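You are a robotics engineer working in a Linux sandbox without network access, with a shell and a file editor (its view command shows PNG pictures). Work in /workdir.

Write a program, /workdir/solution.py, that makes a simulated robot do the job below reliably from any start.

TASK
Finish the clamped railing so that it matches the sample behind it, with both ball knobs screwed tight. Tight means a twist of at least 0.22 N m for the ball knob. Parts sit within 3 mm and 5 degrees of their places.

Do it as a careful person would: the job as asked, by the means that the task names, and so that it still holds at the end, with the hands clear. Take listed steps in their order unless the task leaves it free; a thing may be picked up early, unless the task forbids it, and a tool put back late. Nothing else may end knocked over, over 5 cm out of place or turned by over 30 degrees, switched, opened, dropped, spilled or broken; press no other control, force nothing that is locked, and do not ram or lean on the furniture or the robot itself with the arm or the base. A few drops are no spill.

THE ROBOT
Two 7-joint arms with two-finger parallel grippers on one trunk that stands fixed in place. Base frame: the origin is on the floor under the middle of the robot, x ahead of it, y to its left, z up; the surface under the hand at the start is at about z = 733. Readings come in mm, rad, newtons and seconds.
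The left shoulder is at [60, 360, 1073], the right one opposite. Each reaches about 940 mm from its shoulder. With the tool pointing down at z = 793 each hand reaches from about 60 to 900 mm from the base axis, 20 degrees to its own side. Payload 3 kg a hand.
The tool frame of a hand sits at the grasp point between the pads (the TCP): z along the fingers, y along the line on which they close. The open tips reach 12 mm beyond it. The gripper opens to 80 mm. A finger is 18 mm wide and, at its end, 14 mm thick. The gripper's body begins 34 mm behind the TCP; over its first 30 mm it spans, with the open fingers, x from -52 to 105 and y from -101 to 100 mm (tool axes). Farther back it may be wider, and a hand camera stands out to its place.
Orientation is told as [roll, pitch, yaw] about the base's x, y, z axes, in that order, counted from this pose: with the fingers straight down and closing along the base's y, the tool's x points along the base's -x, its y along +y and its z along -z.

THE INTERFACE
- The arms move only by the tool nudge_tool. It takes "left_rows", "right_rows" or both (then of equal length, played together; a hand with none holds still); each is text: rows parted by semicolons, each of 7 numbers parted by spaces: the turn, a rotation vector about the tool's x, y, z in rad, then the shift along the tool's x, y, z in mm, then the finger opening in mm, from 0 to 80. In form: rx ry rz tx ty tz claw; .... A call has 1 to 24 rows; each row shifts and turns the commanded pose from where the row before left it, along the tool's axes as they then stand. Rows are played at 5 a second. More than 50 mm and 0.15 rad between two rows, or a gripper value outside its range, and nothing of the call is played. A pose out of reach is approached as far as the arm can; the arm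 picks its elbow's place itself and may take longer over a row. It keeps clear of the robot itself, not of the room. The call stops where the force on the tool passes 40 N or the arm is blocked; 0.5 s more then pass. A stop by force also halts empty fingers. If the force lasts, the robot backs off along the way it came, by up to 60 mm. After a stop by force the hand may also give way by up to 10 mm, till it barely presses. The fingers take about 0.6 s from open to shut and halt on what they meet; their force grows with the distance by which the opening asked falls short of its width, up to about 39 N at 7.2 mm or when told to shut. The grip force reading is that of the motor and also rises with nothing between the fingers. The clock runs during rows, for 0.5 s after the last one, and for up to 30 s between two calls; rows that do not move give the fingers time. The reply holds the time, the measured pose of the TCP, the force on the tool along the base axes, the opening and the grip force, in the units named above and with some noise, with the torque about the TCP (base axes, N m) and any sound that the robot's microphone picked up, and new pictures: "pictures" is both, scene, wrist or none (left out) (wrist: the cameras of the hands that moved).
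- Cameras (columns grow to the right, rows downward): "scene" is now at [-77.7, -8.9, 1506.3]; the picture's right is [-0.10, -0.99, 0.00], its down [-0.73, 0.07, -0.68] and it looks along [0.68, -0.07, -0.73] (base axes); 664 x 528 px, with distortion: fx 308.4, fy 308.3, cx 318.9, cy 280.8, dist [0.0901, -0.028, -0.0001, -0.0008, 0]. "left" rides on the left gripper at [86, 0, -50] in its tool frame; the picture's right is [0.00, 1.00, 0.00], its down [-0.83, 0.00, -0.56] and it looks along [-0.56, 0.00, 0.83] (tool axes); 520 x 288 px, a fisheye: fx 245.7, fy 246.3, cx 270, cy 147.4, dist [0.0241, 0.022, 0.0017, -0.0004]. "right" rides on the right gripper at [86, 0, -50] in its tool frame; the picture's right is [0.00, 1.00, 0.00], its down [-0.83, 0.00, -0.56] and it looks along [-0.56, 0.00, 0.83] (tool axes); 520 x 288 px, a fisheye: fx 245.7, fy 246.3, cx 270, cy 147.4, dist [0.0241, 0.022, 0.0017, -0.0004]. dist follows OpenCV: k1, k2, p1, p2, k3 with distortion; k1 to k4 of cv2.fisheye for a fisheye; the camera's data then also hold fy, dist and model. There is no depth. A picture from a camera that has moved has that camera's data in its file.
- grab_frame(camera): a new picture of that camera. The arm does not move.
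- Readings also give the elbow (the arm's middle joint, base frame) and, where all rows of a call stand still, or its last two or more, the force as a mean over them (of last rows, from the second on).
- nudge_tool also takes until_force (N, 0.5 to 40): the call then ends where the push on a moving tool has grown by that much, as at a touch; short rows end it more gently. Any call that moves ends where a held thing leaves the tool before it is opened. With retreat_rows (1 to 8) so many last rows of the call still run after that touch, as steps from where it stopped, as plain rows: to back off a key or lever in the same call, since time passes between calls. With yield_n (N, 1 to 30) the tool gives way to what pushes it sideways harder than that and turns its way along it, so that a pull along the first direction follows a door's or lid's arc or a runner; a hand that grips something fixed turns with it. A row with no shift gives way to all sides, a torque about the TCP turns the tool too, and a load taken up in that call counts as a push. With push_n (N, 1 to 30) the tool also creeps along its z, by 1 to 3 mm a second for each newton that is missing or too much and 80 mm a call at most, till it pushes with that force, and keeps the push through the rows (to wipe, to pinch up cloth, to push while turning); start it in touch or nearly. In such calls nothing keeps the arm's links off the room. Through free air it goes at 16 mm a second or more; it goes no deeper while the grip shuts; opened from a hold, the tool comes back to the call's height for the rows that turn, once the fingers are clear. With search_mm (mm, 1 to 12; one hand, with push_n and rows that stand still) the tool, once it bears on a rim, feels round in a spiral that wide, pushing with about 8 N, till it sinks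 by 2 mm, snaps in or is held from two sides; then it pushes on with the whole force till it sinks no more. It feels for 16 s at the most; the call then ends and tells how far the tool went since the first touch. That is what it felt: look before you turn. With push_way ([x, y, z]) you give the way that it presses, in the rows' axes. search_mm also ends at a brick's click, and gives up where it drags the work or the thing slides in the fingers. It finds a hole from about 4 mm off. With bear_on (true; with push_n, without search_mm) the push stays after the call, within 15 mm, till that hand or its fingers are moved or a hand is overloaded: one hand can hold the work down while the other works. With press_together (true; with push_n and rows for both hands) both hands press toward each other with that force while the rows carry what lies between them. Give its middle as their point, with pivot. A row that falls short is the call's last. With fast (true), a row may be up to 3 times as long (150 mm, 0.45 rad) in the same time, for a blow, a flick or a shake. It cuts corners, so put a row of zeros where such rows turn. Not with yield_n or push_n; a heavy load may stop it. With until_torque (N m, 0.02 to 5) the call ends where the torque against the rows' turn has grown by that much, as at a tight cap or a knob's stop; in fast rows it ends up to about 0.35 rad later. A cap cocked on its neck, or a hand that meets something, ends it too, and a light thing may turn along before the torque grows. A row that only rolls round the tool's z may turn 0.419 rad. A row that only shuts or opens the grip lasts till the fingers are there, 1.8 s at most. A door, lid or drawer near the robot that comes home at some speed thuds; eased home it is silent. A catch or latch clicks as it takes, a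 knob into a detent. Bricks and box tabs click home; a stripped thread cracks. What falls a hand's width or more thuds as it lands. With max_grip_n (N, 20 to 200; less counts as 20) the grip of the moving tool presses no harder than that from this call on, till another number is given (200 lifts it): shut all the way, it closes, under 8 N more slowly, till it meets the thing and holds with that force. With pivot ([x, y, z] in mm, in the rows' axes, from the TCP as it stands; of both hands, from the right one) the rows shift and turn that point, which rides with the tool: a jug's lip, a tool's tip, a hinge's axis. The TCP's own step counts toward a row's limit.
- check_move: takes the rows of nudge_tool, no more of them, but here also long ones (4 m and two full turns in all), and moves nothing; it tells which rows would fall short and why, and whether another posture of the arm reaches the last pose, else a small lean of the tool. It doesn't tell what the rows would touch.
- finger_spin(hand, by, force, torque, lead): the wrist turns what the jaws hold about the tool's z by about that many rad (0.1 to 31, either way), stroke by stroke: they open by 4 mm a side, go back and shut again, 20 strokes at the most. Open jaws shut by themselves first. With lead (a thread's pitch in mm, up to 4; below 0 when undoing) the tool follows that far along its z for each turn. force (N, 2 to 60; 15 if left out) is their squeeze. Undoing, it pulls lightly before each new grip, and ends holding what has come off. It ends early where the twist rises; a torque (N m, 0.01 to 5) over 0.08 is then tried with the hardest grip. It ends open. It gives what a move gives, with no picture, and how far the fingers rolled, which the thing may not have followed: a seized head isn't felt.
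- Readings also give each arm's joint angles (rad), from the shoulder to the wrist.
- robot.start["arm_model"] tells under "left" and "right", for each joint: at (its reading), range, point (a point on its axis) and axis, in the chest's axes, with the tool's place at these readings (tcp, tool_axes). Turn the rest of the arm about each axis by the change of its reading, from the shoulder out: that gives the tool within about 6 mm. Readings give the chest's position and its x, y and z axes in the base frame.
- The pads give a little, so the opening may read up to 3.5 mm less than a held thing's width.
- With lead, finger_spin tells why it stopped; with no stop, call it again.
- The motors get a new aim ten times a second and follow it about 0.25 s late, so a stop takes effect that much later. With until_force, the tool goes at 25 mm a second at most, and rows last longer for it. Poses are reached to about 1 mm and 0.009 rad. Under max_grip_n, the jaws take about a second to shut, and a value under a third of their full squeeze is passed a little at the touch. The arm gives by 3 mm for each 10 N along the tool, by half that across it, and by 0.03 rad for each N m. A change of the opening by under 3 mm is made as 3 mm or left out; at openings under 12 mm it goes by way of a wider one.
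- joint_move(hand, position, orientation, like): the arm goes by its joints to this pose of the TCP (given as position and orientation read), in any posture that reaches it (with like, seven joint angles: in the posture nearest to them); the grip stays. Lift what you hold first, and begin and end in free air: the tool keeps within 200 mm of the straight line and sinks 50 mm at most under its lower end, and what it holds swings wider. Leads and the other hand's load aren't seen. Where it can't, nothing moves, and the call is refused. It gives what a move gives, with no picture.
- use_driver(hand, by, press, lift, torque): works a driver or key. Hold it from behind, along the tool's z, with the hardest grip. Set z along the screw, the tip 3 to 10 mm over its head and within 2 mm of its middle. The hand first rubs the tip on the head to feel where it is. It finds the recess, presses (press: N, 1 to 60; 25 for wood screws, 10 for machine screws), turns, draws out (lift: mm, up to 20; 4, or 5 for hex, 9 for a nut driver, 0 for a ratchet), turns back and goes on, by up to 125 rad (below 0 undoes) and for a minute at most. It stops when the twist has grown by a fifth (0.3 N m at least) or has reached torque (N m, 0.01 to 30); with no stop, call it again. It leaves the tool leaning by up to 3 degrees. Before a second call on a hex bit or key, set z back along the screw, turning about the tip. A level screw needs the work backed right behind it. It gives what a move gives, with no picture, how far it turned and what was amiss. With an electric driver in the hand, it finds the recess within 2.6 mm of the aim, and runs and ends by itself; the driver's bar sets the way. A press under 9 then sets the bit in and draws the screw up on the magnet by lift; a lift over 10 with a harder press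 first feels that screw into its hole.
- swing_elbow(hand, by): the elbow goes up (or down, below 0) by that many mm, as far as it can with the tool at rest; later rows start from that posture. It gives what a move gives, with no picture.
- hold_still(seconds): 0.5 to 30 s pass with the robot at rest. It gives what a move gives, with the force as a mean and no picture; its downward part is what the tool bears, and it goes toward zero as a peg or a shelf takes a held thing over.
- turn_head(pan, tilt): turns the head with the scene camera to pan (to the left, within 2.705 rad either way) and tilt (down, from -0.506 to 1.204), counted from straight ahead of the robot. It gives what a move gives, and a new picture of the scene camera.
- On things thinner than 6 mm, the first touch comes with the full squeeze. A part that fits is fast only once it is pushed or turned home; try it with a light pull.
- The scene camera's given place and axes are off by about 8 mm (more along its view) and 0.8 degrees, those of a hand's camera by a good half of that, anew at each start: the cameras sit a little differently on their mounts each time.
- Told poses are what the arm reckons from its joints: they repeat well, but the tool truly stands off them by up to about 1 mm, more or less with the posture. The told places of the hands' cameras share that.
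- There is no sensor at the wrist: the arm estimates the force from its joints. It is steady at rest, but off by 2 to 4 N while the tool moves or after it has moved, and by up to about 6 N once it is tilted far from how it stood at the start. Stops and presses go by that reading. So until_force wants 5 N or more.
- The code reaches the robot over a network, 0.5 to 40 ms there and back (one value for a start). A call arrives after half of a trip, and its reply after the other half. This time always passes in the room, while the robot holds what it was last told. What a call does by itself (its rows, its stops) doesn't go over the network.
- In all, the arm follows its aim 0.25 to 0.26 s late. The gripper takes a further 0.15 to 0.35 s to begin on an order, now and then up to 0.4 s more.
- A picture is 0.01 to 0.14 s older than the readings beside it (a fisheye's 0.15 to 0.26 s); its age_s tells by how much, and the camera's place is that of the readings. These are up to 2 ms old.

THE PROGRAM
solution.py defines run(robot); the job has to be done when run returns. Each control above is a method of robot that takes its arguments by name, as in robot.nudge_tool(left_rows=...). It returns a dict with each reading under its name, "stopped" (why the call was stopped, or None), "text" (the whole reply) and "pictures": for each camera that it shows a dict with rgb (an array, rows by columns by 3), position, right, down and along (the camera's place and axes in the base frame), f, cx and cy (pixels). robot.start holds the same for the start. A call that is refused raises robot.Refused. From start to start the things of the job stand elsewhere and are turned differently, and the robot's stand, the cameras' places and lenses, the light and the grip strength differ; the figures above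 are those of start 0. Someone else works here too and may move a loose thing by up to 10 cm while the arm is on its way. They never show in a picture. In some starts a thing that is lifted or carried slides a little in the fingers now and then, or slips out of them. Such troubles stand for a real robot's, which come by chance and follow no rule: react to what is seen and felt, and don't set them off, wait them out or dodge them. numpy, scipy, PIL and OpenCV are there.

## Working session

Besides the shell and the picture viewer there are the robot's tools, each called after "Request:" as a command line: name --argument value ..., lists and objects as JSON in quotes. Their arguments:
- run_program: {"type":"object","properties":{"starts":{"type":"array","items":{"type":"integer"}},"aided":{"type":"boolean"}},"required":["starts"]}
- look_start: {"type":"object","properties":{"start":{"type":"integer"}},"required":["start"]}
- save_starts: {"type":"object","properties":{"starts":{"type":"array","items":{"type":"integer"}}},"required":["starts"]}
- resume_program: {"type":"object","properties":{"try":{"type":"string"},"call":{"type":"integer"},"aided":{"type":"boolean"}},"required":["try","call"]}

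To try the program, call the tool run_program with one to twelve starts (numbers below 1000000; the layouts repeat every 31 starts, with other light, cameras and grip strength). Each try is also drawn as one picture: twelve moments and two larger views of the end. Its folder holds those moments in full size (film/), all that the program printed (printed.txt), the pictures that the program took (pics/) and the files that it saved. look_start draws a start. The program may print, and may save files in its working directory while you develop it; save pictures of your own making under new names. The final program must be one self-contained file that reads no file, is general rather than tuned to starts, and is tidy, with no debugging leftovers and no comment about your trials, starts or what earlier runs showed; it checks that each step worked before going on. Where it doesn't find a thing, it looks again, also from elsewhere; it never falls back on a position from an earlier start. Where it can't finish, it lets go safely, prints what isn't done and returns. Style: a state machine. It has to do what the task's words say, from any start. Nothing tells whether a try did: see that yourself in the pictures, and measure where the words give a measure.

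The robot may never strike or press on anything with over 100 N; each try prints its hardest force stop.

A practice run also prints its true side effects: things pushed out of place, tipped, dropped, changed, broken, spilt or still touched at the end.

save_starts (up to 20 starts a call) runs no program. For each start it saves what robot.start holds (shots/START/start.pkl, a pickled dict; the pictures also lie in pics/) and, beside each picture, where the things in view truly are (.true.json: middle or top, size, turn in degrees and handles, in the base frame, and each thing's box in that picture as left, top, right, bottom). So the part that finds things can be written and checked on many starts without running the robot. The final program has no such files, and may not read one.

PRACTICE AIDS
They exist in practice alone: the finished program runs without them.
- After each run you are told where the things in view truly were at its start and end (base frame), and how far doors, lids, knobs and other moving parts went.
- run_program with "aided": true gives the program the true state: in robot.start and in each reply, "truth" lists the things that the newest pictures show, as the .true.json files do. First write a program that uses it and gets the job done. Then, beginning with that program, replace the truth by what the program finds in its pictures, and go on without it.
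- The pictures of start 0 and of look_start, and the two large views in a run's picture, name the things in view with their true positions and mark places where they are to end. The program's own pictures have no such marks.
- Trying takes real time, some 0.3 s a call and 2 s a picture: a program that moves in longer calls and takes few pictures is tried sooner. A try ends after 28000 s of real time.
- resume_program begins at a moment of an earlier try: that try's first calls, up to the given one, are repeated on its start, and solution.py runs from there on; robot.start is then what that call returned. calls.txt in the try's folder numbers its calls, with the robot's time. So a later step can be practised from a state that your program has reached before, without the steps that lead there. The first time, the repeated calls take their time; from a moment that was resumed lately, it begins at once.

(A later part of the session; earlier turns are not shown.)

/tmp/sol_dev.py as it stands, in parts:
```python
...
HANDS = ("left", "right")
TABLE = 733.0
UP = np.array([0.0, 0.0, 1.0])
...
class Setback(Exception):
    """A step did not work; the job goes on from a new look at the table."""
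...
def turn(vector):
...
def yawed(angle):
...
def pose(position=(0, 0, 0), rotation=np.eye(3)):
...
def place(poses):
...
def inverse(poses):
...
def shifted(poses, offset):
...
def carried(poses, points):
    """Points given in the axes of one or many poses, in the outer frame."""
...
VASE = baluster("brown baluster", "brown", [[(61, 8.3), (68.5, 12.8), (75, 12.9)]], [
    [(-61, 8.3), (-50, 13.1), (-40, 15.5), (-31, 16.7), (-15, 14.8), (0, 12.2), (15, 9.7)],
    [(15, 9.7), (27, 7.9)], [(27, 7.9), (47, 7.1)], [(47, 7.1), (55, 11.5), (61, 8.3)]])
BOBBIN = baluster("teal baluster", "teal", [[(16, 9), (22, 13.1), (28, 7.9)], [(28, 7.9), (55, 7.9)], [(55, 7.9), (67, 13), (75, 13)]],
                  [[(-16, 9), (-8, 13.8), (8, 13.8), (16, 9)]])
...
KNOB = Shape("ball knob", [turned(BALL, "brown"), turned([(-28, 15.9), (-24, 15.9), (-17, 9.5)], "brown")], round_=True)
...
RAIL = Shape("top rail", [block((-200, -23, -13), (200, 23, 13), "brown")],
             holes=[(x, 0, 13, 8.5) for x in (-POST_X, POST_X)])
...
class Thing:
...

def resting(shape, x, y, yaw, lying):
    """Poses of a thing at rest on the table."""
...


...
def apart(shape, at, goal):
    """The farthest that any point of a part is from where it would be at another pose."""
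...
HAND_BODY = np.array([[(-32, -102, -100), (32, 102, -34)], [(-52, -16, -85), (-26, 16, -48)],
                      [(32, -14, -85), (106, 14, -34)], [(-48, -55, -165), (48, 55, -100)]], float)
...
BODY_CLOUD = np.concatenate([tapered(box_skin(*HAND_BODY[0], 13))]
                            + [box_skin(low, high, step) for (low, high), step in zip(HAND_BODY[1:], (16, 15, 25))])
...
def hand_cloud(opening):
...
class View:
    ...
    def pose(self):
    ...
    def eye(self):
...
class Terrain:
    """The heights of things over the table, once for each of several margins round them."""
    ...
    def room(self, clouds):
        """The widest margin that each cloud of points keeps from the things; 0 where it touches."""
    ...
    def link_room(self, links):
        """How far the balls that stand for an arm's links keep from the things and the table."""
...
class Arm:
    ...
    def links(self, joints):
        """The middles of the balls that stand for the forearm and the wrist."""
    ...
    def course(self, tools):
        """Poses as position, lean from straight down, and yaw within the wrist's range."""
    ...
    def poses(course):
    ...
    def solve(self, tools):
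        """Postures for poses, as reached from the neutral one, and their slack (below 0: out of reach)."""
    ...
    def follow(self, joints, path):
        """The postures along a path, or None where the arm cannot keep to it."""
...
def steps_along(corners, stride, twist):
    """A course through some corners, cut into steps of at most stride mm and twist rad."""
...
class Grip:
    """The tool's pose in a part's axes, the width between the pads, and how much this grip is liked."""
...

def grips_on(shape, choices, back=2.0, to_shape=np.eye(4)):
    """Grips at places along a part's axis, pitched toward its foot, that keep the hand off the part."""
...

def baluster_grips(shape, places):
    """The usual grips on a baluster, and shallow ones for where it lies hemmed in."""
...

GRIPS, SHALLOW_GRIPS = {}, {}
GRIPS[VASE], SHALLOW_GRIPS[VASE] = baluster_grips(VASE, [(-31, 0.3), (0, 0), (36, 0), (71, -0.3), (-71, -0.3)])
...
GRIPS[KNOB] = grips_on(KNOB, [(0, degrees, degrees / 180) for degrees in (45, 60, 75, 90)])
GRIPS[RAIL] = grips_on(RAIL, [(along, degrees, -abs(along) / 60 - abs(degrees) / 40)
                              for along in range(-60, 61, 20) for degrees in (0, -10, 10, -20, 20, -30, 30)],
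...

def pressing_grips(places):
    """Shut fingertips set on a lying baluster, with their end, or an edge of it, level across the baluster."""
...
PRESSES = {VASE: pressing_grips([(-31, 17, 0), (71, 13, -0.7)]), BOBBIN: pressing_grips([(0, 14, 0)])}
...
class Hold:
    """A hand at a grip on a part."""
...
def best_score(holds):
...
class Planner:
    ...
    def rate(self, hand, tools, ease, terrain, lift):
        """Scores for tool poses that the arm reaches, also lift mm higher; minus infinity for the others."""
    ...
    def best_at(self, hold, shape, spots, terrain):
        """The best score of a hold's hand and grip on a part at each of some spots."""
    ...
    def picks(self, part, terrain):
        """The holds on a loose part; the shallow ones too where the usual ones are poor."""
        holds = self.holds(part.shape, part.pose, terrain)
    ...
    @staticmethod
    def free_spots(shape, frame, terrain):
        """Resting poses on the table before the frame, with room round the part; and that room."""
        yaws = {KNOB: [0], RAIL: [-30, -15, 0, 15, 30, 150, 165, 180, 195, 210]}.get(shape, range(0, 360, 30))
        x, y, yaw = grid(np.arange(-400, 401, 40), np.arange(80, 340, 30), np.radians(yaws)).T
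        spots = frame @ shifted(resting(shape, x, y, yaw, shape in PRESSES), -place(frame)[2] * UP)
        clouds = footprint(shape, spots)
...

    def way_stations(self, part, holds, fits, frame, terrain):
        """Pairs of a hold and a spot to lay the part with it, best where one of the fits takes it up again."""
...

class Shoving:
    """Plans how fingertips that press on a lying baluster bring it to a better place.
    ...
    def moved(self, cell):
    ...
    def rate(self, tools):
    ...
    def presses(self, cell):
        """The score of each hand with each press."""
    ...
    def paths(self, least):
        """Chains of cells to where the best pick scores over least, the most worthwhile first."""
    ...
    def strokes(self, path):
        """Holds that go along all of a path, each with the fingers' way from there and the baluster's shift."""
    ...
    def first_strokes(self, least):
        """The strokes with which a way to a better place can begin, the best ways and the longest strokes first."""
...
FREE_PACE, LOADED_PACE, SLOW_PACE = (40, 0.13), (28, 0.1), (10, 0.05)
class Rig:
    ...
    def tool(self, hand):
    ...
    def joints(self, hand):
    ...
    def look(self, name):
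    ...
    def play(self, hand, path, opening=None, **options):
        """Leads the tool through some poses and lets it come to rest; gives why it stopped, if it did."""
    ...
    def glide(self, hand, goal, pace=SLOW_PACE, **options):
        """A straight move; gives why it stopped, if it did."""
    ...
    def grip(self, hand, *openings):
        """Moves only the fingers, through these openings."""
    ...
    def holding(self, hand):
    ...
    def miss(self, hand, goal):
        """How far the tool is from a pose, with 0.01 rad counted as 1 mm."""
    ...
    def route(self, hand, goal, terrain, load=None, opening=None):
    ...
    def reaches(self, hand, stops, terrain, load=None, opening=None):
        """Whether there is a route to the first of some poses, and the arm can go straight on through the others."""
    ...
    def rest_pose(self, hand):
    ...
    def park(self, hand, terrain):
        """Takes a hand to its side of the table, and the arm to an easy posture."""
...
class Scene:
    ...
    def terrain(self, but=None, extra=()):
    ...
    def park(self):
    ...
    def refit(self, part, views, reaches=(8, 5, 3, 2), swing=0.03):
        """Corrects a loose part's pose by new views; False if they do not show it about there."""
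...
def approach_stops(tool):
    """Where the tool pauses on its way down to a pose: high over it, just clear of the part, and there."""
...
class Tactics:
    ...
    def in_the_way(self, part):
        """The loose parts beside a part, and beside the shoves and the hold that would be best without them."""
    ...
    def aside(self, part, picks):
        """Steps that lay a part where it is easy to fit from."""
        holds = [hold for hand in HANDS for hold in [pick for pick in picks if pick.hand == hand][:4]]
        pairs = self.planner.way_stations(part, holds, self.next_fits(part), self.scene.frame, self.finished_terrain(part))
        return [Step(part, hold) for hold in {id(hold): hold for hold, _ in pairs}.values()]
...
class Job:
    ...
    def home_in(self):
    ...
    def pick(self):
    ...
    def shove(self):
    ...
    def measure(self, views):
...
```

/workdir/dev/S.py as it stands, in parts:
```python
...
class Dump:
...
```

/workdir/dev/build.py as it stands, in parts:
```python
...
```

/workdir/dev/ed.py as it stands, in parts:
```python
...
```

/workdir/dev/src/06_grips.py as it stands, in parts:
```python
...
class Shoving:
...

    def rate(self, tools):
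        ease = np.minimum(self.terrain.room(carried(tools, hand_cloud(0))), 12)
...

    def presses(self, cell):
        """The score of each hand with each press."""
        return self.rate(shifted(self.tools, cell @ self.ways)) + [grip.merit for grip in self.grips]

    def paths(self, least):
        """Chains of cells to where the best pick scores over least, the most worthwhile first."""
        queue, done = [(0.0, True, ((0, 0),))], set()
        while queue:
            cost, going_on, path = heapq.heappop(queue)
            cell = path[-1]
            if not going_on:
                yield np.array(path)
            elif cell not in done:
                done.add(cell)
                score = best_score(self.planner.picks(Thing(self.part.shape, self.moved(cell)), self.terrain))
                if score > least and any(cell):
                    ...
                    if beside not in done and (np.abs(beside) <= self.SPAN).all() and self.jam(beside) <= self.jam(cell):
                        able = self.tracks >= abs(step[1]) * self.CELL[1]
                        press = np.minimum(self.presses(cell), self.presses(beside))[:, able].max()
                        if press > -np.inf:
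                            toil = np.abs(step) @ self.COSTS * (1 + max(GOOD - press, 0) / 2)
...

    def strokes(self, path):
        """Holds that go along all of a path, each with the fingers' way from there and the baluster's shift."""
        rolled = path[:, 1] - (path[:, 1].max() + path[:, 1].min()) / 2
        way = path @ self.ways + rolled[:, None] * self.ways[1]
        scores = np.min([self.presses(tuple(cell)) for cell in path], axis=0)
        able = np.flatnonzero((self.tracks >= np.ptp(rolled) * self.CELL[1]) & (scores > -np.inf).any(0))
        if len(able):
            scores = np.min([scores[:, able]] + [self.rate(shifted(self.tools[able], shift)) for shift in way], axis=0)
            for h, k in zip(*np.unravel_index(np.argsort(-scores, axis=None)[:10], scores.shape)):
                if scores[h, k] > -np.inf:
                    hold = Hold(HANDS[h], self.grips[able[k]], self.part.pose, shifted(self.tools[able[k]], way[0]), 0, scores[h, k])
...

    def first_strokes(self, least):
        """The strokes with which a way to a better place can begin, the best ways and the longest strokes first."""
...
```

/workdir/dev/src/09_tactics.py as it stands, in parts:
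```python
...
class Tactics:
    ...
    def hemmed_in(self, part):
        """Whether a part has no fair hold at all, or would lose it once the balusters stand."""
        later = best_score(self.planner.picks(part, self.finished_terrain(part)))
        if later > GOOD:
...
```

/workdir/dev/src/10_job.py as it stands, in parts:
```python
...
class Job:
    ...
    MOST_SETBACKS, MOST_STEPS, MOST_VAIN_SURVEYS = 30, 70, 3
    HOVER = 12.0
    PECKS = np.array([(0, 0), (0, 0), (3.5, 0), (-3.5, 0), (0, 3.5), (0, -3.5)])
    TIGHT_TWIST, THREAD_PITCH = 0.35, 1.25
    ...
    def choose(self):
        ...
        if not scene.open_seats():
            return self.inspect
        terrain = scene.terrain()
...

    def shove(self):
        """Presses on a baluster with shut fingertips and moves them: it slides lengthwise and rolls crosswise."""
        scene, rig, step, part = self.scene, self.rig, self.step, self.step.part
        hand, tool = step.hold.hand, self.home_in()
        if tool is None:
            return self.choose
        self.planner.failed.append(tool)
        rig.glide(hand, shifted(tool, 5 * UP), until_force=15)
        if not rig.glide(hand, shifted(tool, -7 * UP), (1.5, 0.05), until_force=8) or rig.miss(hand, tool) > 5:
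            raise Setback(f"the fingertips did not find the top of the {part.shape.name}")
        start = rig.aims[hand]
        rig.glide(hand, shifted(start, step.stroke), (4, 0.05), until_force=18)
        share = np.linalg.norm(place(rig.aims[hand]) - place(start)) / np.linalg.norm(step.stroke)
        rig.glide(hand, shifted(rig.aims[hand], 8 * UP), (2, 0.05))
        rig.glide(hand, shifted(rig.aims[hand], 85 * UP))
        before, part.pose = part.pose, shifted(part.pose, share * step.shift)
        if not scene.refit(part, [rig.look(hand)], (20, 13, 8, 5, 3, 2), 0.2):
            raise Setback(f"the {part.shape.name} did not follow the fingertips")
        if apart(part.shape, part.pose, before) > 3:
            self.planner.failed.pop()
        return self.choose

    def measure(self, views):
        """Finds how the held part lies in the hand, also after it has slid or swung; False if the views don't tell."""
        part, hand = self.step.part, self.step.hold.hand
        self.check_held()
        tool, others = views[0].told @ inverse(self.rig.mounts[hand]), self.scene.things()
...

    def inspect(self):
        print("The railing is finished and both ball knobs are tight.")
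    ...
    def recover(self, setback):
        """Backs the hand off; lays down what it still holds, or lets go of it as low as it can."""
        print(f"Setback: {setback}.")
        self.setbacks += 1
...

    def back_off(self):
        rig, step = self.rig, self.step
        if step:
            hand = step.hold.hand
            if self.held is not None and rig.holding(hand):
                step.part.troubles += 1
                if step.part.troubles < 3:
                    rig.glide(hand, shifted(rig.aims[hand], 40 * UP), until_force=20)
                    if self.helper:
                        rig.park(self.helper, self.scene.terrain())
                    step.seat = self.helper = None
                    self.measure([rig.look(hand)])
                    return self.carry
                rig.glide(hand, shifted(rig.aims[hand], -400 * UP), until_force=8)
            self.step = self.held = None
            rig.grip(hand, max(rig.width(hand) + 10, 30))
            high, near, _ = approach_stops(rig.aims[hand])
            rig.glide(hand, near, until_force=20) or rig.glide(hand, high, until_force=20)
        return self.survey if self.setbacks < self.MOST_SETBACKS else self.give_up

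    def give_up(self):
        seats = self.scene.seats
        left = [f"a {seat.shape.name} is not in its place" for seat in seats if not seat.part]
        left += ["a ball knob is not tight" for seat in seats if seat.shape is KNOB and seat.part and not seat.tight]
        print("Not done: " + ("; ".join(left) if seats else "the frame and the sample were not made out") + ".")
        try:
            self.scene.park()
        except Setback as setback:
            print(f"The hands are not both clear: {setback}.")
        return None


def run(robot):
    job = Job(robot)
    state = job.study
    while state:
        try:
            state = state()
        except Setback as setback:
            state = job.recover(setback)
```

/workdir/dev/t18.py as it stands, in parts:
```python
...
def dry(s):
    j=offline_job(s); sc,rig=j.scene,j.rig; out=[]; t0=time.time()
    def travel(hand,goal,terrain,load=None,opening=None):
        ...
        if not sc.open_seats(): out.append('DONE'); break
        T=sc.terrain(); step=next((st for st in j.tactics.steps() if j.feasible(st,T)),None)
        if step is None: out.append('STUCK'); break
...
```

```bash
cd /workdir/dev; export OMP_NUM_THREADS=1 OPENBLAS_NUM_THREADS=1
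cat > t38.py <<'E'
from S import *
s=int(sys.argv[1]); j=offline_job(s); sc,rig=j.scene,j.rig
for h in HANDS: teleport(j,h,rig.rest_pose(h))
part=max([t for t in sc.loose if t.shape is VASE],key=lambda t:t.pose[0,3]); T=sc.terrain(part)
W=j.tactics.in_the_way(part); print([(t.shape.name,place(t.pose)) for t in W])
for o in W:
    P=j.planner.picks(o,sc.terrain(o)); print([gs(h) for h in P]); print([gs(s.hold) for s in j.tactics.aside(o,P)])
bare=Terrain(sc.fixtures); S_=Shoving(j.planner,part,bare); t0=time.time()
for p in itertools.islice(S_.paths(-np.inf),3):
    H=j.planner.picks(Thing(VASE,S_.moved(p[-1])),bare); print(p.tolist(),f'{time.time()-t0:.0f}',[gs(h) for h in H],H[0].tool)
    print([(place(o.pose),Terrain([o]).room(carried(H[0].tool,hand_cloud(40))),Terrain([o]).link_room(rig.arms[H[0].hand].links(rig.arms[H[0].hand].solve(H[0].tool[None])[0]))) for o in sc.loose if o.shape is BOBBIN])
E
python3 t38.py 25
```

```text
[('teal baluster', array([ 760.23, -410.41,  828.12])), ('teal baluster', array([ 830.53, -409.91,  828.01]))]
['r(71,90,t0)o50s2.6', 'r(71,90,t0)o50s2.6', 'r(71,75,t0)o50s2.4', 'r(71,75,t0)o50s2.4', 'r(71,60,t0)o50s2.3', 'r(71,60,t-0)o50s2.2', 'r(71,45,t-0)o50s2.2', 'r(71,45,t0)o50s2.1', 'r(0,-30,t0)o52s2.0', 'r(0,30,t0)o52s2.0', 'r(42,30,t-0)o40s1.8', 'r(42,30,t0)o40s1.7', 'r(-71,-45,t-0)o50s1.7', 'r(-71,-45,t0)o50s1.6', 'r(71,30,t-0)o50s1.5', 'r(71,30,t0)o50s1.4']
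[]
['r(71,90,t0)o50s2.5', 'r(71,90,t0)o50s2.5', 'r(71,75,t0)o50s2.3', 'r(71,75,t-0)o50s2.2', 'r(71,60,t-0)o50s2.2', 'r(71,60,t-0)o50s1.9', 'r(71,45,t0)o40s1.6', 'r(71,45,t-0)o40s1.5', 'r(-71,-45,t0)o40s1.1', 'r(-71,-45,t-0)o40s1.0', 'r(71,30,t0)o40s0.9', 'r(71,30,t-0)o40s0.9']
[]
[[0, 0], [1, -1], [2, -2], [3, -2], [4, -2], [5, -2], [6, -3], [7, -4], [8, -4], [9, -5], [10, -5], [11, -6], [12, -7], [13, -7]] 11 ['r(71,30,t0)o40s1.0', 'r(71,0,t-12)o34s-0.2', 'r(36,30,t-6)o21s-0.5', 'r(71,15,t6)o34s-0.6', 'r(71,15,t-6)o34s-0.6', 'r(71,0,t6)o31s-1.2'] [[   0.19    0.98    0.12  828.91]
 [   0.83   -0.22    0.52 -358.88]
 [   0.53    0.     -0.85  751.45]
 [   0.      0.      0.      1.  ]]
[(array([ 760.23, -410.41,  828.12]), array(0.), array([-15.91])), (array([ 830.53, -409.91,  828.01]), array(0.), array([-31.97]))]
[[0, 0], [1, -1], [2, -2], [3, -2], [4, -2], [5, -2], [6, -3], [7, -4], [8, -4], [9, -5], [10, -5], [11, -6], [12, -7], [13, -7], [13, -6]] 11 ['r(71,30,t0)o40s1.0', 'r(71,0,t-6)o34s0.1', 'r(71,15,t-6)o34s-0.1', 'r(71,0,t6)o34s-0.2', 'r(71,15,t6)o31s-0.6', 'r(36,30,t-6)o21s-1.3'] [[   0.19    0.98    0.12  822.09]
 [   0.83   -0.22    0.52 -357.33]
 [   0.53    0.     -0.85  751.45]
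 [   0.      0.      0.      1.  ]]
[(array([ 760.23, -410.41,  828.12]), array(0.), array([-17.16])), (array([ 830.53, -409.91,  828.01]), array(0.), array([-29.98]))]
[[0, 0], [1, -1], [2, -2], [3, -2], [4, -2], [5, -2], [6, -3], [7, -4], [8, -4], [9, -5], [10, -5], [11, -6], [12, -7], [13, -7], [13, -8]] 11 ['r(71,30,t0)o40s1.0', 'r(36,30,t-6)o24s-0.3', 'r(71,0,t-12)o31s-0.5', 'r(71,0,t12)o31s-0.9'] [[   0.19    0.98    0.12  835.74]
 [   0.83   -0.22    0.52 -360.43]
 [   0.53    0.     -0.85  751.45]
 [   0.      0.      0.      1.  ]]
[(array([ 760.23, -410.41,  828.12]), array(0.), array([-18.45])), (array([ 830.53, -409.91,  828.01]), array(0.), array([-31.57]))]
```

```bash
cd /workdir; grep -h -A7 "left the" runs/019_*/log.txt | sed 's/   */ /g' | cut -c1-260 | head -60
```

```text
[423s c196] nudge_tool right {} -> stopped in row 9 (right hand): the held thing left the tool; the commanded pose is now the measured one [515.9 -27.7 783.9] F [-3. 0.3 2.2] w 0.0 
[423s c196] SETBACK the right hand did not get there: stopped in row 9 (right hand): the held thing left the tool; the commanded pose is now the measured one
[423s c196] BACK_OFF
[430s c199] SURVEY
[468s c220] CHOOSE
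[468s c221] PICK brown baluster [527.1 -12.5 748.2] r(71,45,t-0)o50s2.1 seat 
[478s c223] fit#29 refit VASE [73] sup 0.87 n 125 err 0.6 moved [ 0.4 -0.9 -0.8] 1.5
[482s c225] fit#30 refit VASE [73, 74] sup 0.91 n 249 err 0.4 moved [-0.1 0.3 -1. ] 1.4
[489s c229] nudge_tool right {'until_force': 20} -> stopped in row 4 (right hand): the held thing left the tool; the commanded pose is now the measured one [509.7 -87.3 779.4] F [-2.8 -1.6 1.9] w 0.0 
[489s c229] SETBACK the brown baluster did not come up: stopped in row 4 (right hand): the held thing left the tool; the commanded pose is now the measured one
[489s c229] BACK_OFF
[497s c232] SURVEY
[533s c251] CHOOSE
[533s c252] PICK brown baluster [527.4 -15.8 748.2] r(71,45,t0)o50s1.3 seat 
[541s c254] fit#31 refit VASE [83] sup 0.84 n 124 err 0.6 moved [-0.2 -0.9 -0.6] 1.3
[544s c256] fit#32 refit VASE [83, 84] sup 0.93 n 252 err 0.4 moved [-0.1 0.2 -1.1] 1.6
[555s c262] CARRY
--
[214s c94] nudge_tool right {} -> stopped in row 5 (right hand): the held thing left the tool; the commanded pose is now the measured one [ 390.6 -134.3 817.8] F [-0.7 -2. -1.1] w 0.0 
[214s c94] SETBACK the brown baluster did not come up: stopped in row 5 (right hand): the held thing left the tool; the commanded pose is now the measured one
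[214s c94] BACK_OFF
[222s c97] SURVEY
[301s c134] cpu 15
[301s c134] CHOOSE
[301s c135] PICK brown baluster [ 423.5 -189.2 748.5] r(71,45,t-0)o50s1.4 seat 
[315s c138] fit#9 refit VASE [49] sup 0.85 n 126 err 0.6 moved [ 0.5 -1.3 -0.6] 1.8
[319s c140] fit#10 refit VASE [49, 50] sup 0.85 n 234 err 0.4 moved [-0. -0. -0.6] 0.7
--
[390s c177] nudge_tool right {'until_force': 20} -> stopped in row 4 (right hand): the held thing left the tool; the commanded pose is now the measured one [398.3 -35.2 778.8] F [-1.2 0.2 0.1] w 0.0 
[390s c177] SETBACK the brown baluster did not come up: stopped in row 4 (right hand): the held thing left the tool; the commanded pose is now the measured one
[390s c177] BACK_OFF
[398s c180] SURVEY
[433s c197] CHOOSE
[433s c198] PICK brown baluster [401.4 37.3 748.2] r(71,45,t0)o50s1.3 seat 
[442s c200] fit#17 refit VASE [69] sup 0.94 n 135 err 0.6 moved [-0.2 1.2 -0.5] 1.4
[445s c202] fit#18 refit VASE [69, 70] sup 0.87 n 240 err 0.4 moved [-0.7 0. -0.4] 1.0
[456s c208] CARRY
--
[627s c245] nudge_tool right {} -> stopped in row 9 (right hand): the held thing left the tool; the commanded pose is now the measured one [398. -37.2 845.2] F [-0.5 -2. 1. ] w 0.0 
[627s c245] SETBACK the brown baluster did not come up: stopped in row 9 (right hand): the held thing left the tool; the commanded pose is now the measured one
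[627s c245] BACK_OFF
[634s c248] SURVEY
[673s c266] CHOOSE
[673s c267] PICK brown baluster [828.1 328.6 749.4] l(0,0,t-6)o52s2.2 
[682s c269] fit#21 refit VASE [92] sup 0.88 n 114 err 0.6 moved [ 1.4 1. -0.4] 2.1
[686s c271] fit#22 refit VASE [92, 93] sup 0.83 n 202 err 0.4 moved [ 0. -1. -0.7] 1.3
[697s c277] CARRY
--
[904s c376] nudge_tool right {} -> stopped in row 17 (right hand): the held thing left the tool; the commanded pose is now the measured one [ 637.4 -80.3 1091.2] F [ 0.3 -2. 0.6] w 0.0 
[904s c376] SETBACK the right hand did not get there: stopped in row 17 (right hand): the held thing left the tool; the commanded pose is now the measured one
[904s c376] BACK_OFF
[911s c379] SURVEY
[945s c396] CHOOSE
[945s c397] PICK teal baluster [611.1 32.9 746.9] l(42,-15,t6)o26s0.9 
[954s c399] fit#39 refit BOBBIN [131] sup 0.77 n 104 err 0.6 moved [ 0.8 -0.2 -0.1] 0.9
[957s c401] fit#40 refit BOBBIN [131, 132] sup 0.83 n 170 err 0.5 moved [-0.1 -0. -0.2] 0.4
[967s c407] CARRY
--
[441s c205] nudge_tool left {} -> stopped in row 15 (left hand): the held thing left the tool; the commanded pose is now the measured one [559.7 190.8 901.1] F [-0.6 0.4 -0.2] w 0.0 
[441s c205] SETBACK the left hand did not get there: stopped in row 15 (left hand): the held thing left the tool; the commanded pose is now the measured one
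```

```bash
cd /workdir/dev; export OMP_NUM_THREADS=1 OPENBLAS_NUM_THREADS=1
python3 - <<'E'
from ed import *
between('06','def grips_on(','def baluster_grips','''def grips_on(shape, choices, back=2.0, skews=(0, 180), to_shape=np.eye(4)):
    """Grips at places along a part's axis, pitched toward its foot, that keep the hand off the part."""
    grips = []
    for (along, degrees, merit), skew in itertools.product(choices, np.radians(skews)):
        pitch = np.radians(degrees)
        tool = to_shape @ pose(along * UP, turn([0, -np.pi / 2 - pitch, 0]) @ yawed(np.pi + skew)) @ pose(-back * UP)
        points = carried(inverse(tool), shape.edges[:, 0])
        if not any(((points > low - 3) & (points < high + 3)).all(1).any() for low, high in HAND_BODY):
            width = 2 * np.abs(points[(np.abs(points[:, 0]) < 10.5) & (points[:, 2] < 12), 1]).max()
            grips.append(Grip(tool, width, merit - back / 15, pitch, along))
    return grips


''')
sub('06','SHALLOW_GRIPS','SPARE_GRIPS',0)
sub('06','''GRIPS[RAIL] = grips_on(''','''SPARE_GRIPS[KNOB] = (grips_on(KNOB, [(0, degrees, -1) for degrees in (-15, 10, 30)], skews=(0, 25, -25, 180, 155, 205))
                     + grips_on(KNOB, [(-4, 0, -1.5)], skews=(90, 270)))
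GRIPS[RAIL] = grips_on(''')
sub('06','the shallow ones too where','the spare ones too where')
sub('06','''    def free_spots(shape, frame, terrain):''','''    def free_spots(shape, lying, frame, terrain):''')
sub('06','''        yaws = {KNOB: [0], RAIL: [-30, -15, 0, 15, 30, 150, 165, 180, 195, 210]}.get(shape, range(0, 360, 30))
''','''        yaws = range(0, 360, 30) if lying else [0] if shape is KNOB else [-30, -15, 0, 15, 30, 150, 165, 180, 195, 210]
''')
sub('06',"resting(shape, x, y, yaw, shape in PRESSES)","resting(shape, x, y, yaw, lying)")
between('06','    def way_stations(','class Shoving','''    def stations(self, part, lying, holds, fits, frame, terrain):
        """Pairs of a hold and a spot to put the part with it, best where one of the fits takes it up again."""
        spots, room = self.free_spots(part.shape, lying, frame, terrain)
        if not len(spots):
            return []
        later = np.max([self.best_at(fit, part.shape, spots, terrain) + fit.score for fit in fits] + [0 * room - 20], axis=0)
        later += np.log(room) - np.linalg.norm(place(spots) - place(part.pose), axis=1) / 600
        options, useful = [], []
        for hold in (hold for hold in holds if useful.count(hold.hand) < 4):
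            near = np.linalg.norm(place(spots)[:, :2] - self.arms[hold.hand].shoulder[:2], axis=1) < 800
            best = np.argsort(np.where(near, -later, np.inf))[:200]
            scores = self.best_at(hold, part.shape, spots[best], terrain) + later[best] + 3 * hold.score
            options += [(scores[k], hold, spots[best[k]]) for k in np.argsort(-scores)[:12] if scores[k] > -np.inf]
            useful += [hold.hand] * bool(scores.max() > -np.inf)
        return [option[1:] for option in sorted(options, key=lambda option: -option[0])]

    def way_stations(self, part, holds, fits, frame, terrain):
        """Stations for a part; a toppled knob that no hold stands up is laid where another does."""
        found = self.stations(part, part.shape in PRESSES, holds, fits, frame, terrain)
        if found or part.shape is not KNOB:
            return found
        righting = [Hold(hand, grip, part.pose, grip.tool, 80, 0) for hand in HANDS for grip in GRIPS[KNOB]]
        return self.stations(part, True, holds, righting, frame, terrain)


''')
sub('09','''        holds = [hold for hand in HANDS for hold in [pick for pick in picks if pick.hand == hand][:4]]
        pairs = self.planner.way_stations(part, holds,''','''        pairs = self.planner.way_stations(part, picks,''')
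E
python3 - <<'E'
from S import *
import importlib.util
old={}
src=''.join(open(f).read()+'\n\n' for f in sorted(glob.glob('/tmp/src_v3/0[1-6]*.py')))
import types; m=types.ModuleType('oldm'); sys.modules['oldm']=m; exec(src,m.__dict__)
for a,b in((VASE,m.VASE),(BOBBIN,m.BOBBIN),(KNOB,m.KNOB),(RAIL,m.RAIL)):
    print(len(GRIPS[a]),len(m.GRIPS[b]),max(abs(g.tool-h.tool).max() for g,h in zip(GRIPS[a],m.GRIPS[b])))
print([(round(np.degrees(g.pitch)),round(g.width,1)) for g in SPARE_GRIPS[KNOB]])
E
timeout 500 python3 t18.py 25
```

```text
46 46 4.440892098500626e-16
32 32 4.440892098500626e-16
8 8 8.881784197001252e-16
74 74 4.440892098500626e-16
[(-15, np.float64(38.9)), (-15, np.float64(39.4)), (-15, np.float64(39.4)), (-15, np.float64(38.9)), (-15, np.float64(39.4)), (-15, np.float64(39.4)), (10, np.float64(38.9)), (10, np.float64(39.5)), (10, np.float64(39.5)), (10, np.float64(38.9)), (10, np.float64(39.5)), (10, np.float64(39.5)), (30, np.float64(38.9)), (30, np.float64(39.3)), (30, np.float64(39.3)), (30, np.float64(38.9)), (30, np.float64(39.3)), (30, np.float64(39.3)), (0, np.float64(48.0)), (0, np.float64(48.0))]
25 tor_ ter_ ter_ SHOVE[  2. -21.]brr(71,-14,t2)o0s0.9 SHOVE[ -6. -60.]brr(71,-14,t2)o0s-0.2 SHOVE[ -2. -41.]brr(-31,29,t-2)o0s0.7 SHOVE[  2. -21.]brr(-31,-14,t2)o0s1.3 SHOVE[ -2. -41.]brr(-31,43,t-2)o0s0.8 SHOVE[ -2. -41.]brr(-31,43,t-2)o0s-0.4 brl_ brr> brr_ brl> tel> ter> STUCK 306s
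```

```bash
cd /workdir/dev; export OMP_NUM_THREADS=1 OPENBLAS_NUM_THREADS=1
cat > t38.py <<'E'
from S import *
s=int(sys.argv[1]); j=offline_job(s); sc,rig=j.scene,j.rig
for h in HANDS: teleport(j,h,rig.rest_pose(h))
part=max([t for t in sc.loose if t.shape is VASE],key=lambda t:t.pose[0,3]); sc.loose=[part]; part.pose=shifted(part.pose,[-8,-225,0]); T=sc.terrain(part); TT=sc.terrain()
def why(hold,stroke=None):
    stops=approach_stops(hold.tool)
    if stroke is not None: stops+=[*shifted(hold.tool,stroke),shifted(hold.tool,stroke[-1]+93*UP)]
    arm=rig.arms[hold.hand]; path=rig.route(hold.hand,stops[0],TT,None,hold.opening); ls=arm.poses(steps_along(arm.course(np.array(stops)),*SLOW_PACE))
    if path is None: return 'noroute'
    if not TT.room(carried(ls,BODY_CLOUD)).all(): return 'body'
    P=arm.follow(rig.joints(hold.hand),np.concatenate([path,ls]))
    if P is None: return 'follow'
    return f'link {TT.link_room(arm.links(P)).min():.0f} vs {TT.link_room(arm.links(arm.solve(ls)[0])).min():.0f}'
print([(gs(h),why(h)) for h in j.planner.picks(part,T)])
S_=Shoving(j.planner,part,T); t0=time.time()
for p in itertools.islice(S_.paths(-np.inf),3): print(p.tolist(),f'{time.time()-t0:.0f}')
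for hold,stroke,shift in itertools.islice(S_.first_strokes(-np.inf),12): print(gs(hold),shift,why(hold,stroke),f'{time.time()-t0:.0f}')
for r in range(-4,4):
    line=''
    for d in range(-3,8):
        jam=S_.jam((d,r))
        if jam>S_.jam((0,0)): line+='   .  '; continue
        p=S_.presses((d,r)).max(); k=best_score(j.planner.picks(Thing(VASE,S_.moved((d,r))),T))
        line+=(f'{p:3.0f}' if p>-9 else '  x')+('/'+f'{k:<2.0f}' if k>-9 else '   ')
    print(f'{r:3d}',line)
E
python3 t38.py 25
```

```text
[]
[[0, 0], [1, 0], [2, 0]] 9
[[0, 0], [1, 0], [2, 0], [2, -1]] 10
[[0, 0], [1, 0], [2, 0], [2, -1], [2, -2]] 11
r(71,43,t-0)o0s-0.8 [ -8.86 -39.01   0.  ] link 49 vs 49 16
r(71,43,t-1)o0s-0.9 [ -8.86 -39.01   0.  ] link 38 vs 38 16
r(71,43,t-0)o0s-0.8 [ -4.43 -19.5    0.  ] link 49 vs 49 16
r(71,43,t-1)o0s-0.9 [ -4.43 -19.5    0.  ] link 38 vs 38 17
r(71,43,t-0)o0s-0.8 [ -2.03 -40.56   0.  ] link 49 vs 49 17
 -4   x     x    -1     1     1/-0  1/1    .     .     .     .     .  
 -3   x    -1    -1/-1  1/-2  1/0   1/1    .     .     .     .     .  
 -2  -1     0    -1     1/-2  1/-0  1/1    .     .     .     .     .  
 -1   1     0    -1     0     1/-0  1/1    .     .     .     .     .  
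  0   1     1    -0    -0     1/0   1/1    .     .     .     .     .  
  1   2     1      .     .     .     .     .     .     .     .     .  
  2   2      .     .     .     .     .     .     .     .     .     .  
  3    .     .     .     .     .     .     .     .     .     .     .  
```

```bash
cd /workdir/dev; export OMP_NUM_THREADS=1 OPENBLAS_NUM_THREADS=1
python3 - <<'E'
from ed import *
sub('t18.py',"        T=sc.terrain(); step=next(","        hist.append([(nm[t.shape],t.pose,t.laid) for t in sc.loose]); pickle.dump(hist,open(f'/tmp/hist{s}.pkl','wb'))\n        T=sc.terrain(); step=next(")
sub('t18.py',"out=[]; t0","out=[]; hist=[]; nm={VASE:'VASE',BOBBIN:'BOBBIN',KNOB:'KNOB',RAIL:'RAIL'}; t0")
E
timeout 570 python3 t18.py 25
cat > t39.py <<'E'
from S import *
from t13 import draw
s,k=map(int,sys.argv[1:3]); j=offline_job(s); sc=j.scene
sc.loose=[Thing(getattr(sol_dev,n),p,l) for n,p,l in pickle.load(open(f'/tmp/hist{s}.pkl','rb'))[k]]
print([(t.shape.name,place(t.pose)) for t in sc.loose])
E
sed -i 's/^s=int(sys.argv\[1\]); j=offline_job(s); sc,rig=j.scene,j.rig/from t39 import *; rig=j.rig/; s/sc.loose=\[part\]; part.pose=shifted(part.pose,\[-8,-225,0\]); //' t38.py
```

```text
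25 tor_ ter_ ter_ SHOVE[  2. -21.]brr(71,-14,t2)o0s0.9 SHOVE[ -6. -60.]brr(71,-14,t2)o0s-0.2 SHOVE[ -2. -41.]brr(-31,29,t-2)o0s0.7 SHOVE[  2. -21.]brr(-31,-14,t2)o0s1.3 SHOVE[ -2. -41.]brr(-31,43,t-2)o0s0.8 SHOVE[ -2. -41.]brr(-31,43,t-2)o0s-0.4 brl_ brr> brr_ brl> tel> ter> STUCK 322s
```

```bash
cd /workdir/dev; export OMP_NUM_THREADS=1 OPENBLAS_NUM_THREADS=1; python3 t38.py 25 9
```

```text
[('brown baluster', array([727.62, 305.17, 749.49])), ('brown baluster', array([613.38,  11.4 , 748.91])), ('brown baluster', array([ 847.43, -245.77,  748.61])), ('ball knob', array([ 632.72, -490.17,  761.09])), ('ball knob', array([ 577.46, -238.8 ,  760.98])), ('top rail', array([530.36,  20.16, 745.96])), ('teal baluster', array([ 560.62, -459.82,  746.76])), ('teal baluster', array([ 650.51, -259.77,  746.88]))]
[]
[[0, 0], [1, -1], [2, -1]] 11
[[0, 0], [1, -1], [2, -1], [2, 0]] 12
[[0, 0], [1, -1], [2, -1], [2, -2]] 12
 -4   x     x    -1/-1  1     1/-0  1/1    .     .     .     .     .  
 -3   x    -1    -1/0   1/-2  1/-0  1/1    .     .     .     .     .  
 -2  -1     0    -1     1     1/-0  1/1    .     .     .     .     .  
 -1   1     0    -1     0     1/-0  1/1    .     .     .     .     .  
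  0   1     1    -0     0     1/0   1/1    .     .     .     .     .  
  1   2     1     1      .     .     .     .     .     .     .     .  
  2   2      .     .     .     .     .     .     .     .     .     .  
  3    .     .     .     .     .     .     .     .     .     .     .  
```

```bash
cd /workdir/dev; export OMP_NUM_THREADS=1 OPENBLAS_NUM_THREADS=1
python3 - <<'E'
from ed import *
between('06','    def rate(self, tools):','    def paths(self','''    def presses(self, cell):
        """The score of each hand with each press when the fingertips are at a cell."""
        tools = shifted(self.tools, cell @ self.ways)
        ease = np.minimum(self.terrain.room(carried(tools, hand_cloud(0))), 12)
        scores = np.array([self.planner.rate(hand, tools, ease * (ease > 1), self.terrain, 35) for hand in HANDS])
        return scores + [grip.merit for grip in self.grips]

    def along(self, path):
        """The fingertips' cells as the baluster goes through some cells in one stroke, and the presses' scores."""
        rolled = path[:, 1] - (path[:, 1].max() + path[:, 1].min()) / 2
        cells = path + rolled[:, None] * [0, 1]
        scores = np.min([self.presses(tuple(cell)) for cell in cells], axis=0)
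        return cells, np.where(self.tracks >= np.ptp(rolled) * self.CELL[1], scores, -np.inf)

''')
sub('06','''                        able = self.tracks >= abs(step[1]) * self.CELL[1]
                        press = np.minimum(self.presses(cell), self.presses(beside))[:, able].max()
''','''                        press = self.along(np.array([cell, beside]))[1].max()
''')
between('06','    def strokes(self, path):','    def first_strokes','''    def strokes(self, path):
        """Holds that go along all of a path, each with the fingers' way from there and the baluster's shift."""
        cells, scores = self.along(path)
        way = cells @ self.ways
        for h, k in zip(*np.unravel_index(np.argsort(-scores, axis=None)[:10], scores.shape)):
            if scores[h, k] > -np.inf:
                hold = Hold(HANDS[h], self.grips[k], self.part.pose, shifted(self.tools[k], way[0]), 0, scores[h, k])
                yield hold, way[1:] - way[0], path[-1] @ self.ways

''')
between('10','    def shove(self):','    def measure(','''    def shove(self):
        """Presses on a baluster with shut fingertips and moves them: it slides lengthwise and rolls crosswise."""
        scene, rig, step, part = self.scene, self.rig, self.step, self.step.part
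        hand, tool = step.hold.hand, self.home_in()
        if tool is None:
            return self.choose
        self.planner.failed.append(tool)
        rig.glide(hand, shifted(tool, 5 * UP), until_force=15)
        if not rig.glide(hand, shifted(tool, -7 * UP), (1.5, 0.05), until_force=8) or rig.miss(hand, tool) > 5:
            raise Setback(f"the fingertips did not find the top of the {part.shape.name}")
        start = shifted(rig.aims[hand], -self.PRESS_DEPTH * UP)
        course = rig.arms[hand].course(shifted(start, np.vstack([np.zeros(3), step.stroke])))
        rig.play(hand, [start, *rig.arms[hand].poses(steps_along(course, 4, 0.05))], until_force=20)
        share = np.linalg.norm((place(rig.aims[hand]) - place(start))[:2]) / np.linalg.norm(step.stroke[-1])
        rig.glide(hand, shifted(rig.aims[hand], 8 * UP), (2, 0.05))
        rig.glide(hand, shifted(rig.aims[hand], 85 * UP), until_force=20)
        before, views = part.pose, [rig.look(hand)]
        for lag in (0.9, 0.5, 0):
            part.pose = shifted(before, lag * share * step.shift)
            if scene.refit(part, views, (14, 8, 5, 3, 2), 0.2):
                if apart(part.shape, part.pose, before) > 3:
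                    self.planner.failed.pop()
                return self.choose
        raise Setback(f"the {part.shape.name} did not follow the fingertips")

''')
sub('10',"    HOVER = 12.0\n","    HOVER, PRESS_DEPTH = 12.0, 2.5\n")
sub('10',"self.inspect","self.finish")
sub('10',"def inspect(","def finish(")
between('10','    def back_off(self):','    def give_up','''    def back_off(self):
        """Puts down what the hand still holds, opens it and lifts it clear."""
        rig, step = self.rig, self.step
        if step:
            hand = step.hold.hand
            rig.grip(hand, rig.openings[hand])
            if self.held is not None and rig.holding(hand):
                step.part.troubles += 1
                if step.part.troubles <= 3:
                    rig.glide(hand, shifted(rig.aims[hand], 40 * UP), until_force=20)
                    if self.helper:
                        rig.park(self.helper, self.scene.terrain())
                    step.seat = self.helper = None
                    self.measure([rig.look(hand)])
                    return self.carry if step.part.troubles == 1 else self.set_free
                rig.glide(hand, shifted(rig.aims[hand], -400 * UP), until_force=8)
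            self.step = self.held = None
            rig.grip(hand, max(rig.width(hand) + 10, 30))
            high, near, _ = approach_stops(rig.aims[hand])
            rig.glide(hand, near, until_force=20) or rig.glide(hand, high, until_force=20)
        return self.survey if self.setbacks < self.MOST_SETBACKS else self.give_up

    def set_free(self):
        """Lowers a part that hangs badly onto a free spot of the table, as it hangs."""
        rig, part, hand, terrain = self.rig, self.step.part, self.step.hold.hand, self.scene.terrain()
        load, start = carried(self.held, part.shape.cloud), rig.aims[hand]
        lowest = carried(start, np.concatenate([load, hand_cloud(80)]))[:, 2].min()
        spots, room = self.planner.free_spots(part.shape, part.shape in PRESSES, self.scene.frame, terrain)
        shifts = np.unique(place(spots[room == room.max(initial=0)]), axis=0) - place(start @ self.held)
        shifts[:, 2] = TABLE + 4 - lowest
        for shift in sorted(shifts, key=np.linalg.norm)[:40]:
            over, down = shifted(start, shift + 60 * UP), shifted(start, shift)
            if terrain.room(carried(down, np.concatenate([load, hand_cloud(80)]))) and rig.reaches(hand, [over, down], terrain, load):
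                rig.travel(hand, over, terrain, load)
                rig.glide(hand, shifted(down, -7 * UP), (5, 0.05), until_force=8)
                self.let_go()
                return self.survey
        raise Setback(f"there is no free spot for the {part.shape.name}")

''')
sub('10','''        """Backs the hand off; lays down what it still holds, or lets go of it as low as it can."""
''','')
E
python3 build.py tail_log
(timeout 570 python3 t18.py 25 > /tmp/o1.txt 2>&1 &) ; timeout 570 python3 t18.py 1 8 27; sleep 100; cat /tmp/o1.txt
```

```text
2233 lines
1 SHOVE[-6.  3.]brl(-31,43,t-2)o0s0.2 SHOVE[-6.  3.]brl(-31,43,t-2)o0s-0.1 SHOVE[-4. 24.]brr(71,29,t-1)o0s-0.8 SHOVE[-6.  3.]brr(-31,-14,t2)o0s1.8 brr(0,0,t-6)o36s0.6_ brl> brl> brl_ brl> ter> ter> tol> bar> bal> DONE 52s
8 brr_ SHOVE[-39.  12.]brl(-31,43,t2)o0s0.8 SHOVE[-3. -6.]brl(-31,-29,t-2)o0s1.2 SHOVE[-3. -6.]brl(-31,-29,t-2)o0s0.9 brr_ SHOVE[-60.  15.]brr(-31,57,t1)o0s0.6 brr> brr> brl_ brr> ter> ter> tor> bar> bar> DONE 76s
27 brl(-71,0,t0)o34s0.9_ SHOVE[-12.  79.]brl(71,43,t-2)o0s-0.8 SHOVE[-2. 60.]brl(71,43,t-2)o0s-1.4 SHOVE[-3. 20.]brl(-31,57,t-0)o0s-0.3 brl> brr_ brr> brl_ brr> ter> ter> tor> bar> bar_ bal> DONE 60s
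25 tor_ brl_ brr> brr_ brl> ter> ter> STUCK 118s
```

```bash
cd /workdir/dev; export OMP_NUM_THREADS=1 OPENBLAS_NUM_THREADS=1
cat > t37.py <<'E'
from S import *
s=int(sys.argv[1]); j=offline_job(s); sc,rig=j.scene,j.rig
for h in HANDS: teleport(j,h,rig.rest_pose(h))
part=max([t for t in sc.loose if t.shape is VASE],key=lambda t:t.pose[0,3]); sc.loose=[part]; T=sc.terrain(part)
S_=Shoving(j.planner,part,T); print(place(part.pose),S_.ways)
f=lambda p:(f'{p:2.0f}' if p>-9 else ' x')
for r in range(-9,3):
    line=''
    for d in range(-2,15):
        if S_.jam((d,r))>S_.jam((0,0)): line+='     .   '; continue
        k=best_score(j.planner.picks(Thing(VASE,S_.moved((d,r))),T))
        line+=''.join(f(S_.along(np.array([(d,r),(d+a,r+b)]))[1].max()) for a,b in((1,0),(0,-1),(1,-1)))+('/'+f(k) if k>-9 else '   ')
    print(f'{r:3d}',line)
E
python3 t37.py 25
```

```text
[855.2  -21.93 748.61] [[ -4.43 -19.5    0.  ]
 [ -6.83   1.55   0.  ]]
 -9      .        .        .        .        .        .        .        .    x x x    x x x    x x x    x x x    x-2 x/ 0 1 0 0/-2 1 1 1/-0 1 1-0/ 1     .   
 -8      .        .        .        .        .        .        .    x x x   -1 x x   -1 x x   -1 x x    x x x    x-1 x    1 0 0    1 1 1/-0 1 1 1/ 1     .   
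 -7      .        .        .        .        .        .    x x x   -0 x x    0 x-0   -1-0 x    0 x-0    x-0 x    x-1 x    0-0-0    1 1 1/-0 1 1 1/ 1     .   
 -6      .        .        .        .   -1-2-3   -1 x-1    0-1 x    0 x 0    0 0 0    0-0-0    0-0 0   -1 0 x   -1 x x    x x x    1 1 1/ 0 1 1 1/ 1     .   
 -5      .        .        .   -2-1-1   -0-1-0    0-0-0    0-0 0    0 0 0   -0 0 0    1-0 1    1 1 1   -0 1-1    1-1-0        .        .        .        .   
 -4      .        .   -1-1-1   -1-1-1    0-1 0    0 0 0    0 0 0    0 0 0    1 0 1    1 1 1    1 1 1        .        .        .        .        .        .   
 -3 -1-1-1   -1-1-1   -0-1-1    0-1 0    0 0 0    0 0 0    0 0 0    1 0 0    1 0 1    2 1 2        .        .        .        .        .        .        .   
 -2 -1-1-1   -0-1-1    0-1-0    1-0 0    1 0 1    0 1 0    1 0 0    1 0 1        .        .        .        .        .        .        .        .        .   
 -1 -0-1-1    1-1-0    1-0 0    1 0 1    1 1 1    1 1 0    1 0 1        .        .        .        .        .        .        .        .        .        .   
  0  1-0 1    0-0 0    1 0 0    1 1 1    0 0 0        .        .        .        .        .        .        .        .        .        .        .        .   
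  1 -0-0 0    0 0 0   -0 1 1    x-1-1        .        .        .        .        .        .        .        .        .        .        .        .        .   
  2 -0-1 0   -1-0-0        .        .        .        .        .        .        .        .        .        .        .        .        .        .        .   
```

```bash
cd /workdir/dev; export OMP_NUM_THREADS=1 OPENBLAS_NUM_THREADS=1
python3 - <<'E'
from ed import *
sub('06','''def grips_on(shape''','''def clear_of_body(shape, tool):
    points = carried(inverse(tool), shape.edges[:, 0])
    return not ((points > HAND_BODY[:, :1] - 3) & (points < HAND_BODY[:, 1:] + 3)).all(-1).any()


def grips_on(shape''')
sub('06','''        points = carried(inverse(tool), shape.edges[:, 0])
        if not any(((points > low - 3) & (points < high + 3)).all(1).any() for low, high in HAND_BODY):
''','''        if clear_of_body(shape, tool):
            points = carried(inverse(tool), shape.edges[:, 0])
''')
sub('06','def pressing_grips(places):','def pressing_grips(shape, places):')
sub('06','''pitch, along))
    return grips


PRESSES = {VASE: pressing_grips([(-31, 17, 0), (71, 13, -0.7)]), BOBBIN: pressing_grips([(0, 14, 0)])}''','''pitch, along))
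    return [grip for grip in grips if clear_of_body(shape, grip.tool)]


PRESSES = {VASE: pressing_grips(VASE, [(-31, 17, 0), (0, 12.5, -0.7), (71, 13, -0.7)]),
           BOBBIN: pressing_grips(BOBBIN, [(0, 14, 0), (71, 13, -0.7), (-71, 13, -0.7)])}''')
E
time python3 t37.py 25; python3 -c "
from S import *
print(len(PRESSES[VASE]))"
```

```text
[855.2  -21.93 748.61] [[ -4.43 -19.5    0.  ]
 [ -6.83   1.55   0.  ]]
 -9      .        .        .        .        .        .        .        .    x x x    x x x    x x x    x x x    x-2 x/ 0 1 0 0/-2 1 1 1/-0 1 1-0/ 1     .   
 -8      .        .        .        .        .        .        .   -1 x x   -1 x x   -1 x x   -1 x x    x x x    x-1 x    1 0 0    1 1 1/-0 1 1 1/ 1     .   
 -7      .        .        .        .        .        .   -1 x-1   -0-1-2    0-2-0   -1-0-1    0-1-0    x-0 x    x-1 x    0-0-0    1 1 1/-0 1 1 1/ 1     .   
 -6      .        .        .        .   -1-2-3   -1 x-1    0-1-1    0-1 0    0 0 0    0-0-0    0-0 0   -1 0 x   -1 x x    x x x    1 1 1/ 0 1 1 1/ 1     .   
 -5      .        .        .   -1-1-1   -0-1-0    0-0-0    0-0 0    0 0 0    0 0 0    1-0 1    1 1 1   -0 1-1    1-1-0        .        .        .        .   
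 -4      .        .   -1-1-1   -1-1-1    0-1 0    0 0 0    0 0 0    0 0 0    1 0 1    1 1 1    1 1 1        .        .        .        .        .        .   
 -3 -1-1-1   -1-1-1   -0-1-1    0-1 0    0 0 0    0 0 0    0 0 0    1 0 0    1 0 1    2 1 2        .        .        .        .        .        .        .   
 -2 -1-1-1   -0-1-1    0-1-0    1-0 0    1 0 1    0 1 0    1 0 0    1 0 1        .        .        .        .        .        .        .        .        .   
 -1 -0-1-1    1-1-0    1-0 0    1 0 1    1 1 1    1 1 0    1 0 1        .        .        .        .        .        .        .        .        .        .   
  0  1-0 1    0-0 0    1 0 0    1 1 1    0 0 1        .        .        .        .        .        .        .        .        .        .        .        .   
  1 -0-0 0    0 0 0   -0 1 1   -0-0-0        .        .        .        .        .        .        .        .        .        .        .        .        .   
  2 -0-1 0   -1-0-0        .        .        .        .        .        .        .        .        .        .        .        .        .        .        .   
463
real	0m16.917s
user	0m15.273s
sys	0m1.076s
```

```bash
cd /workdir/dev; export OMP_NUM_THREADS=1 OPENBLAS_NUM_THREADS=1
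python3 - <<'E'
from ed import *
sub('06','[(-31, 17, 0), (0, 12.5, -0.7), (71, 13, -0.7)]','[(-31, 17, 0), (71, 13, -0.7), (-71, 7.5, -0.9)]')
E
time python3 t37.py 25
```

```text
[855.2  -21.93 748.61] [[ -4.43 -19.5    0.  ]
 [ -6.83   1.55   0.  ]]
 -9      .        .        .        .        .        .        .        .    x x x    x x x    x x x    x x x    x-2 x/ 0 1 0 0/-2 1 1 1/-0 1 1-0/ 1     .   
 -8      .        .        .        .        .        .        .    x x x   -1 x x   -1 x x   -1 x x    x x x    x-1 x    1 0 0    1 1 1/-0 1 1 1/ 1     .   
 -7      .        .        .        .        .        .    x x x   -0 x x    0 x-0   -1-0 x    0 x-0    x-0 x   -1-1 x    0-0-0    1 1 1/-0 1 1 1/ 1     .   
 -6      .        .        .        .   -1-2-3   -1 x-1    0-1 x    0 x 0    0 0 0    0-0-0    0-0 0   -1 0 x   -1 x-1    x-1 x    1 1 1/ 0 1 1 1/ 1     .   
 -5      .        .        .   -2-1-1   -0-1-0    0-0-0    0-0 0    0 0 0   -0 0 0    1-0 1    1 1 1   -0 1-1    1-1-0        .        .        .        .   
 -4      .        .   -1-1-1   -1-1-1    0-1 0    0 0 0    0 0 0    0 0 0    1 0 1    1 1 1    1 1 1        .        .        .        .        .        .   
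 -3 -1-1-1   -1-1-1   -0-1-1    0-1 0    0 0 0    0 0 0    0 0 0    1 0 0    1 0 1    2 1 2        .        .        .        .        .        .        .   
 -2 -1-1-1   -0-1-1    0-1-0    1-0 0    1 0 1    0 1 0    1 0 0    1 0 1        .        .        .        .        .        .        .        .        .   
 -1 -0-1-1    1-1-0    1-0 0    1 0 1    1 1 1    1 1 0    1 0 1        .        .        .        .        .        .        .        .        .        .   
  0  1-0 1    0-0 0    1 0 0    1 1 1    0 0 0        .        .        .        .        .        .        .        .        .        .        .        .   
  1 -0-0 0    0 0 0   -0 1 1    x-1-1        .        .        .        .        .        .        .        .        .        .        .        .        .   
  2 -0-1 0   -1-0-0        .        .        .        .        .        .        .        .        .        .        .        .        .        .        .   
real	0m16.244s
user	0m14.898s
sys	0m1.016s
```

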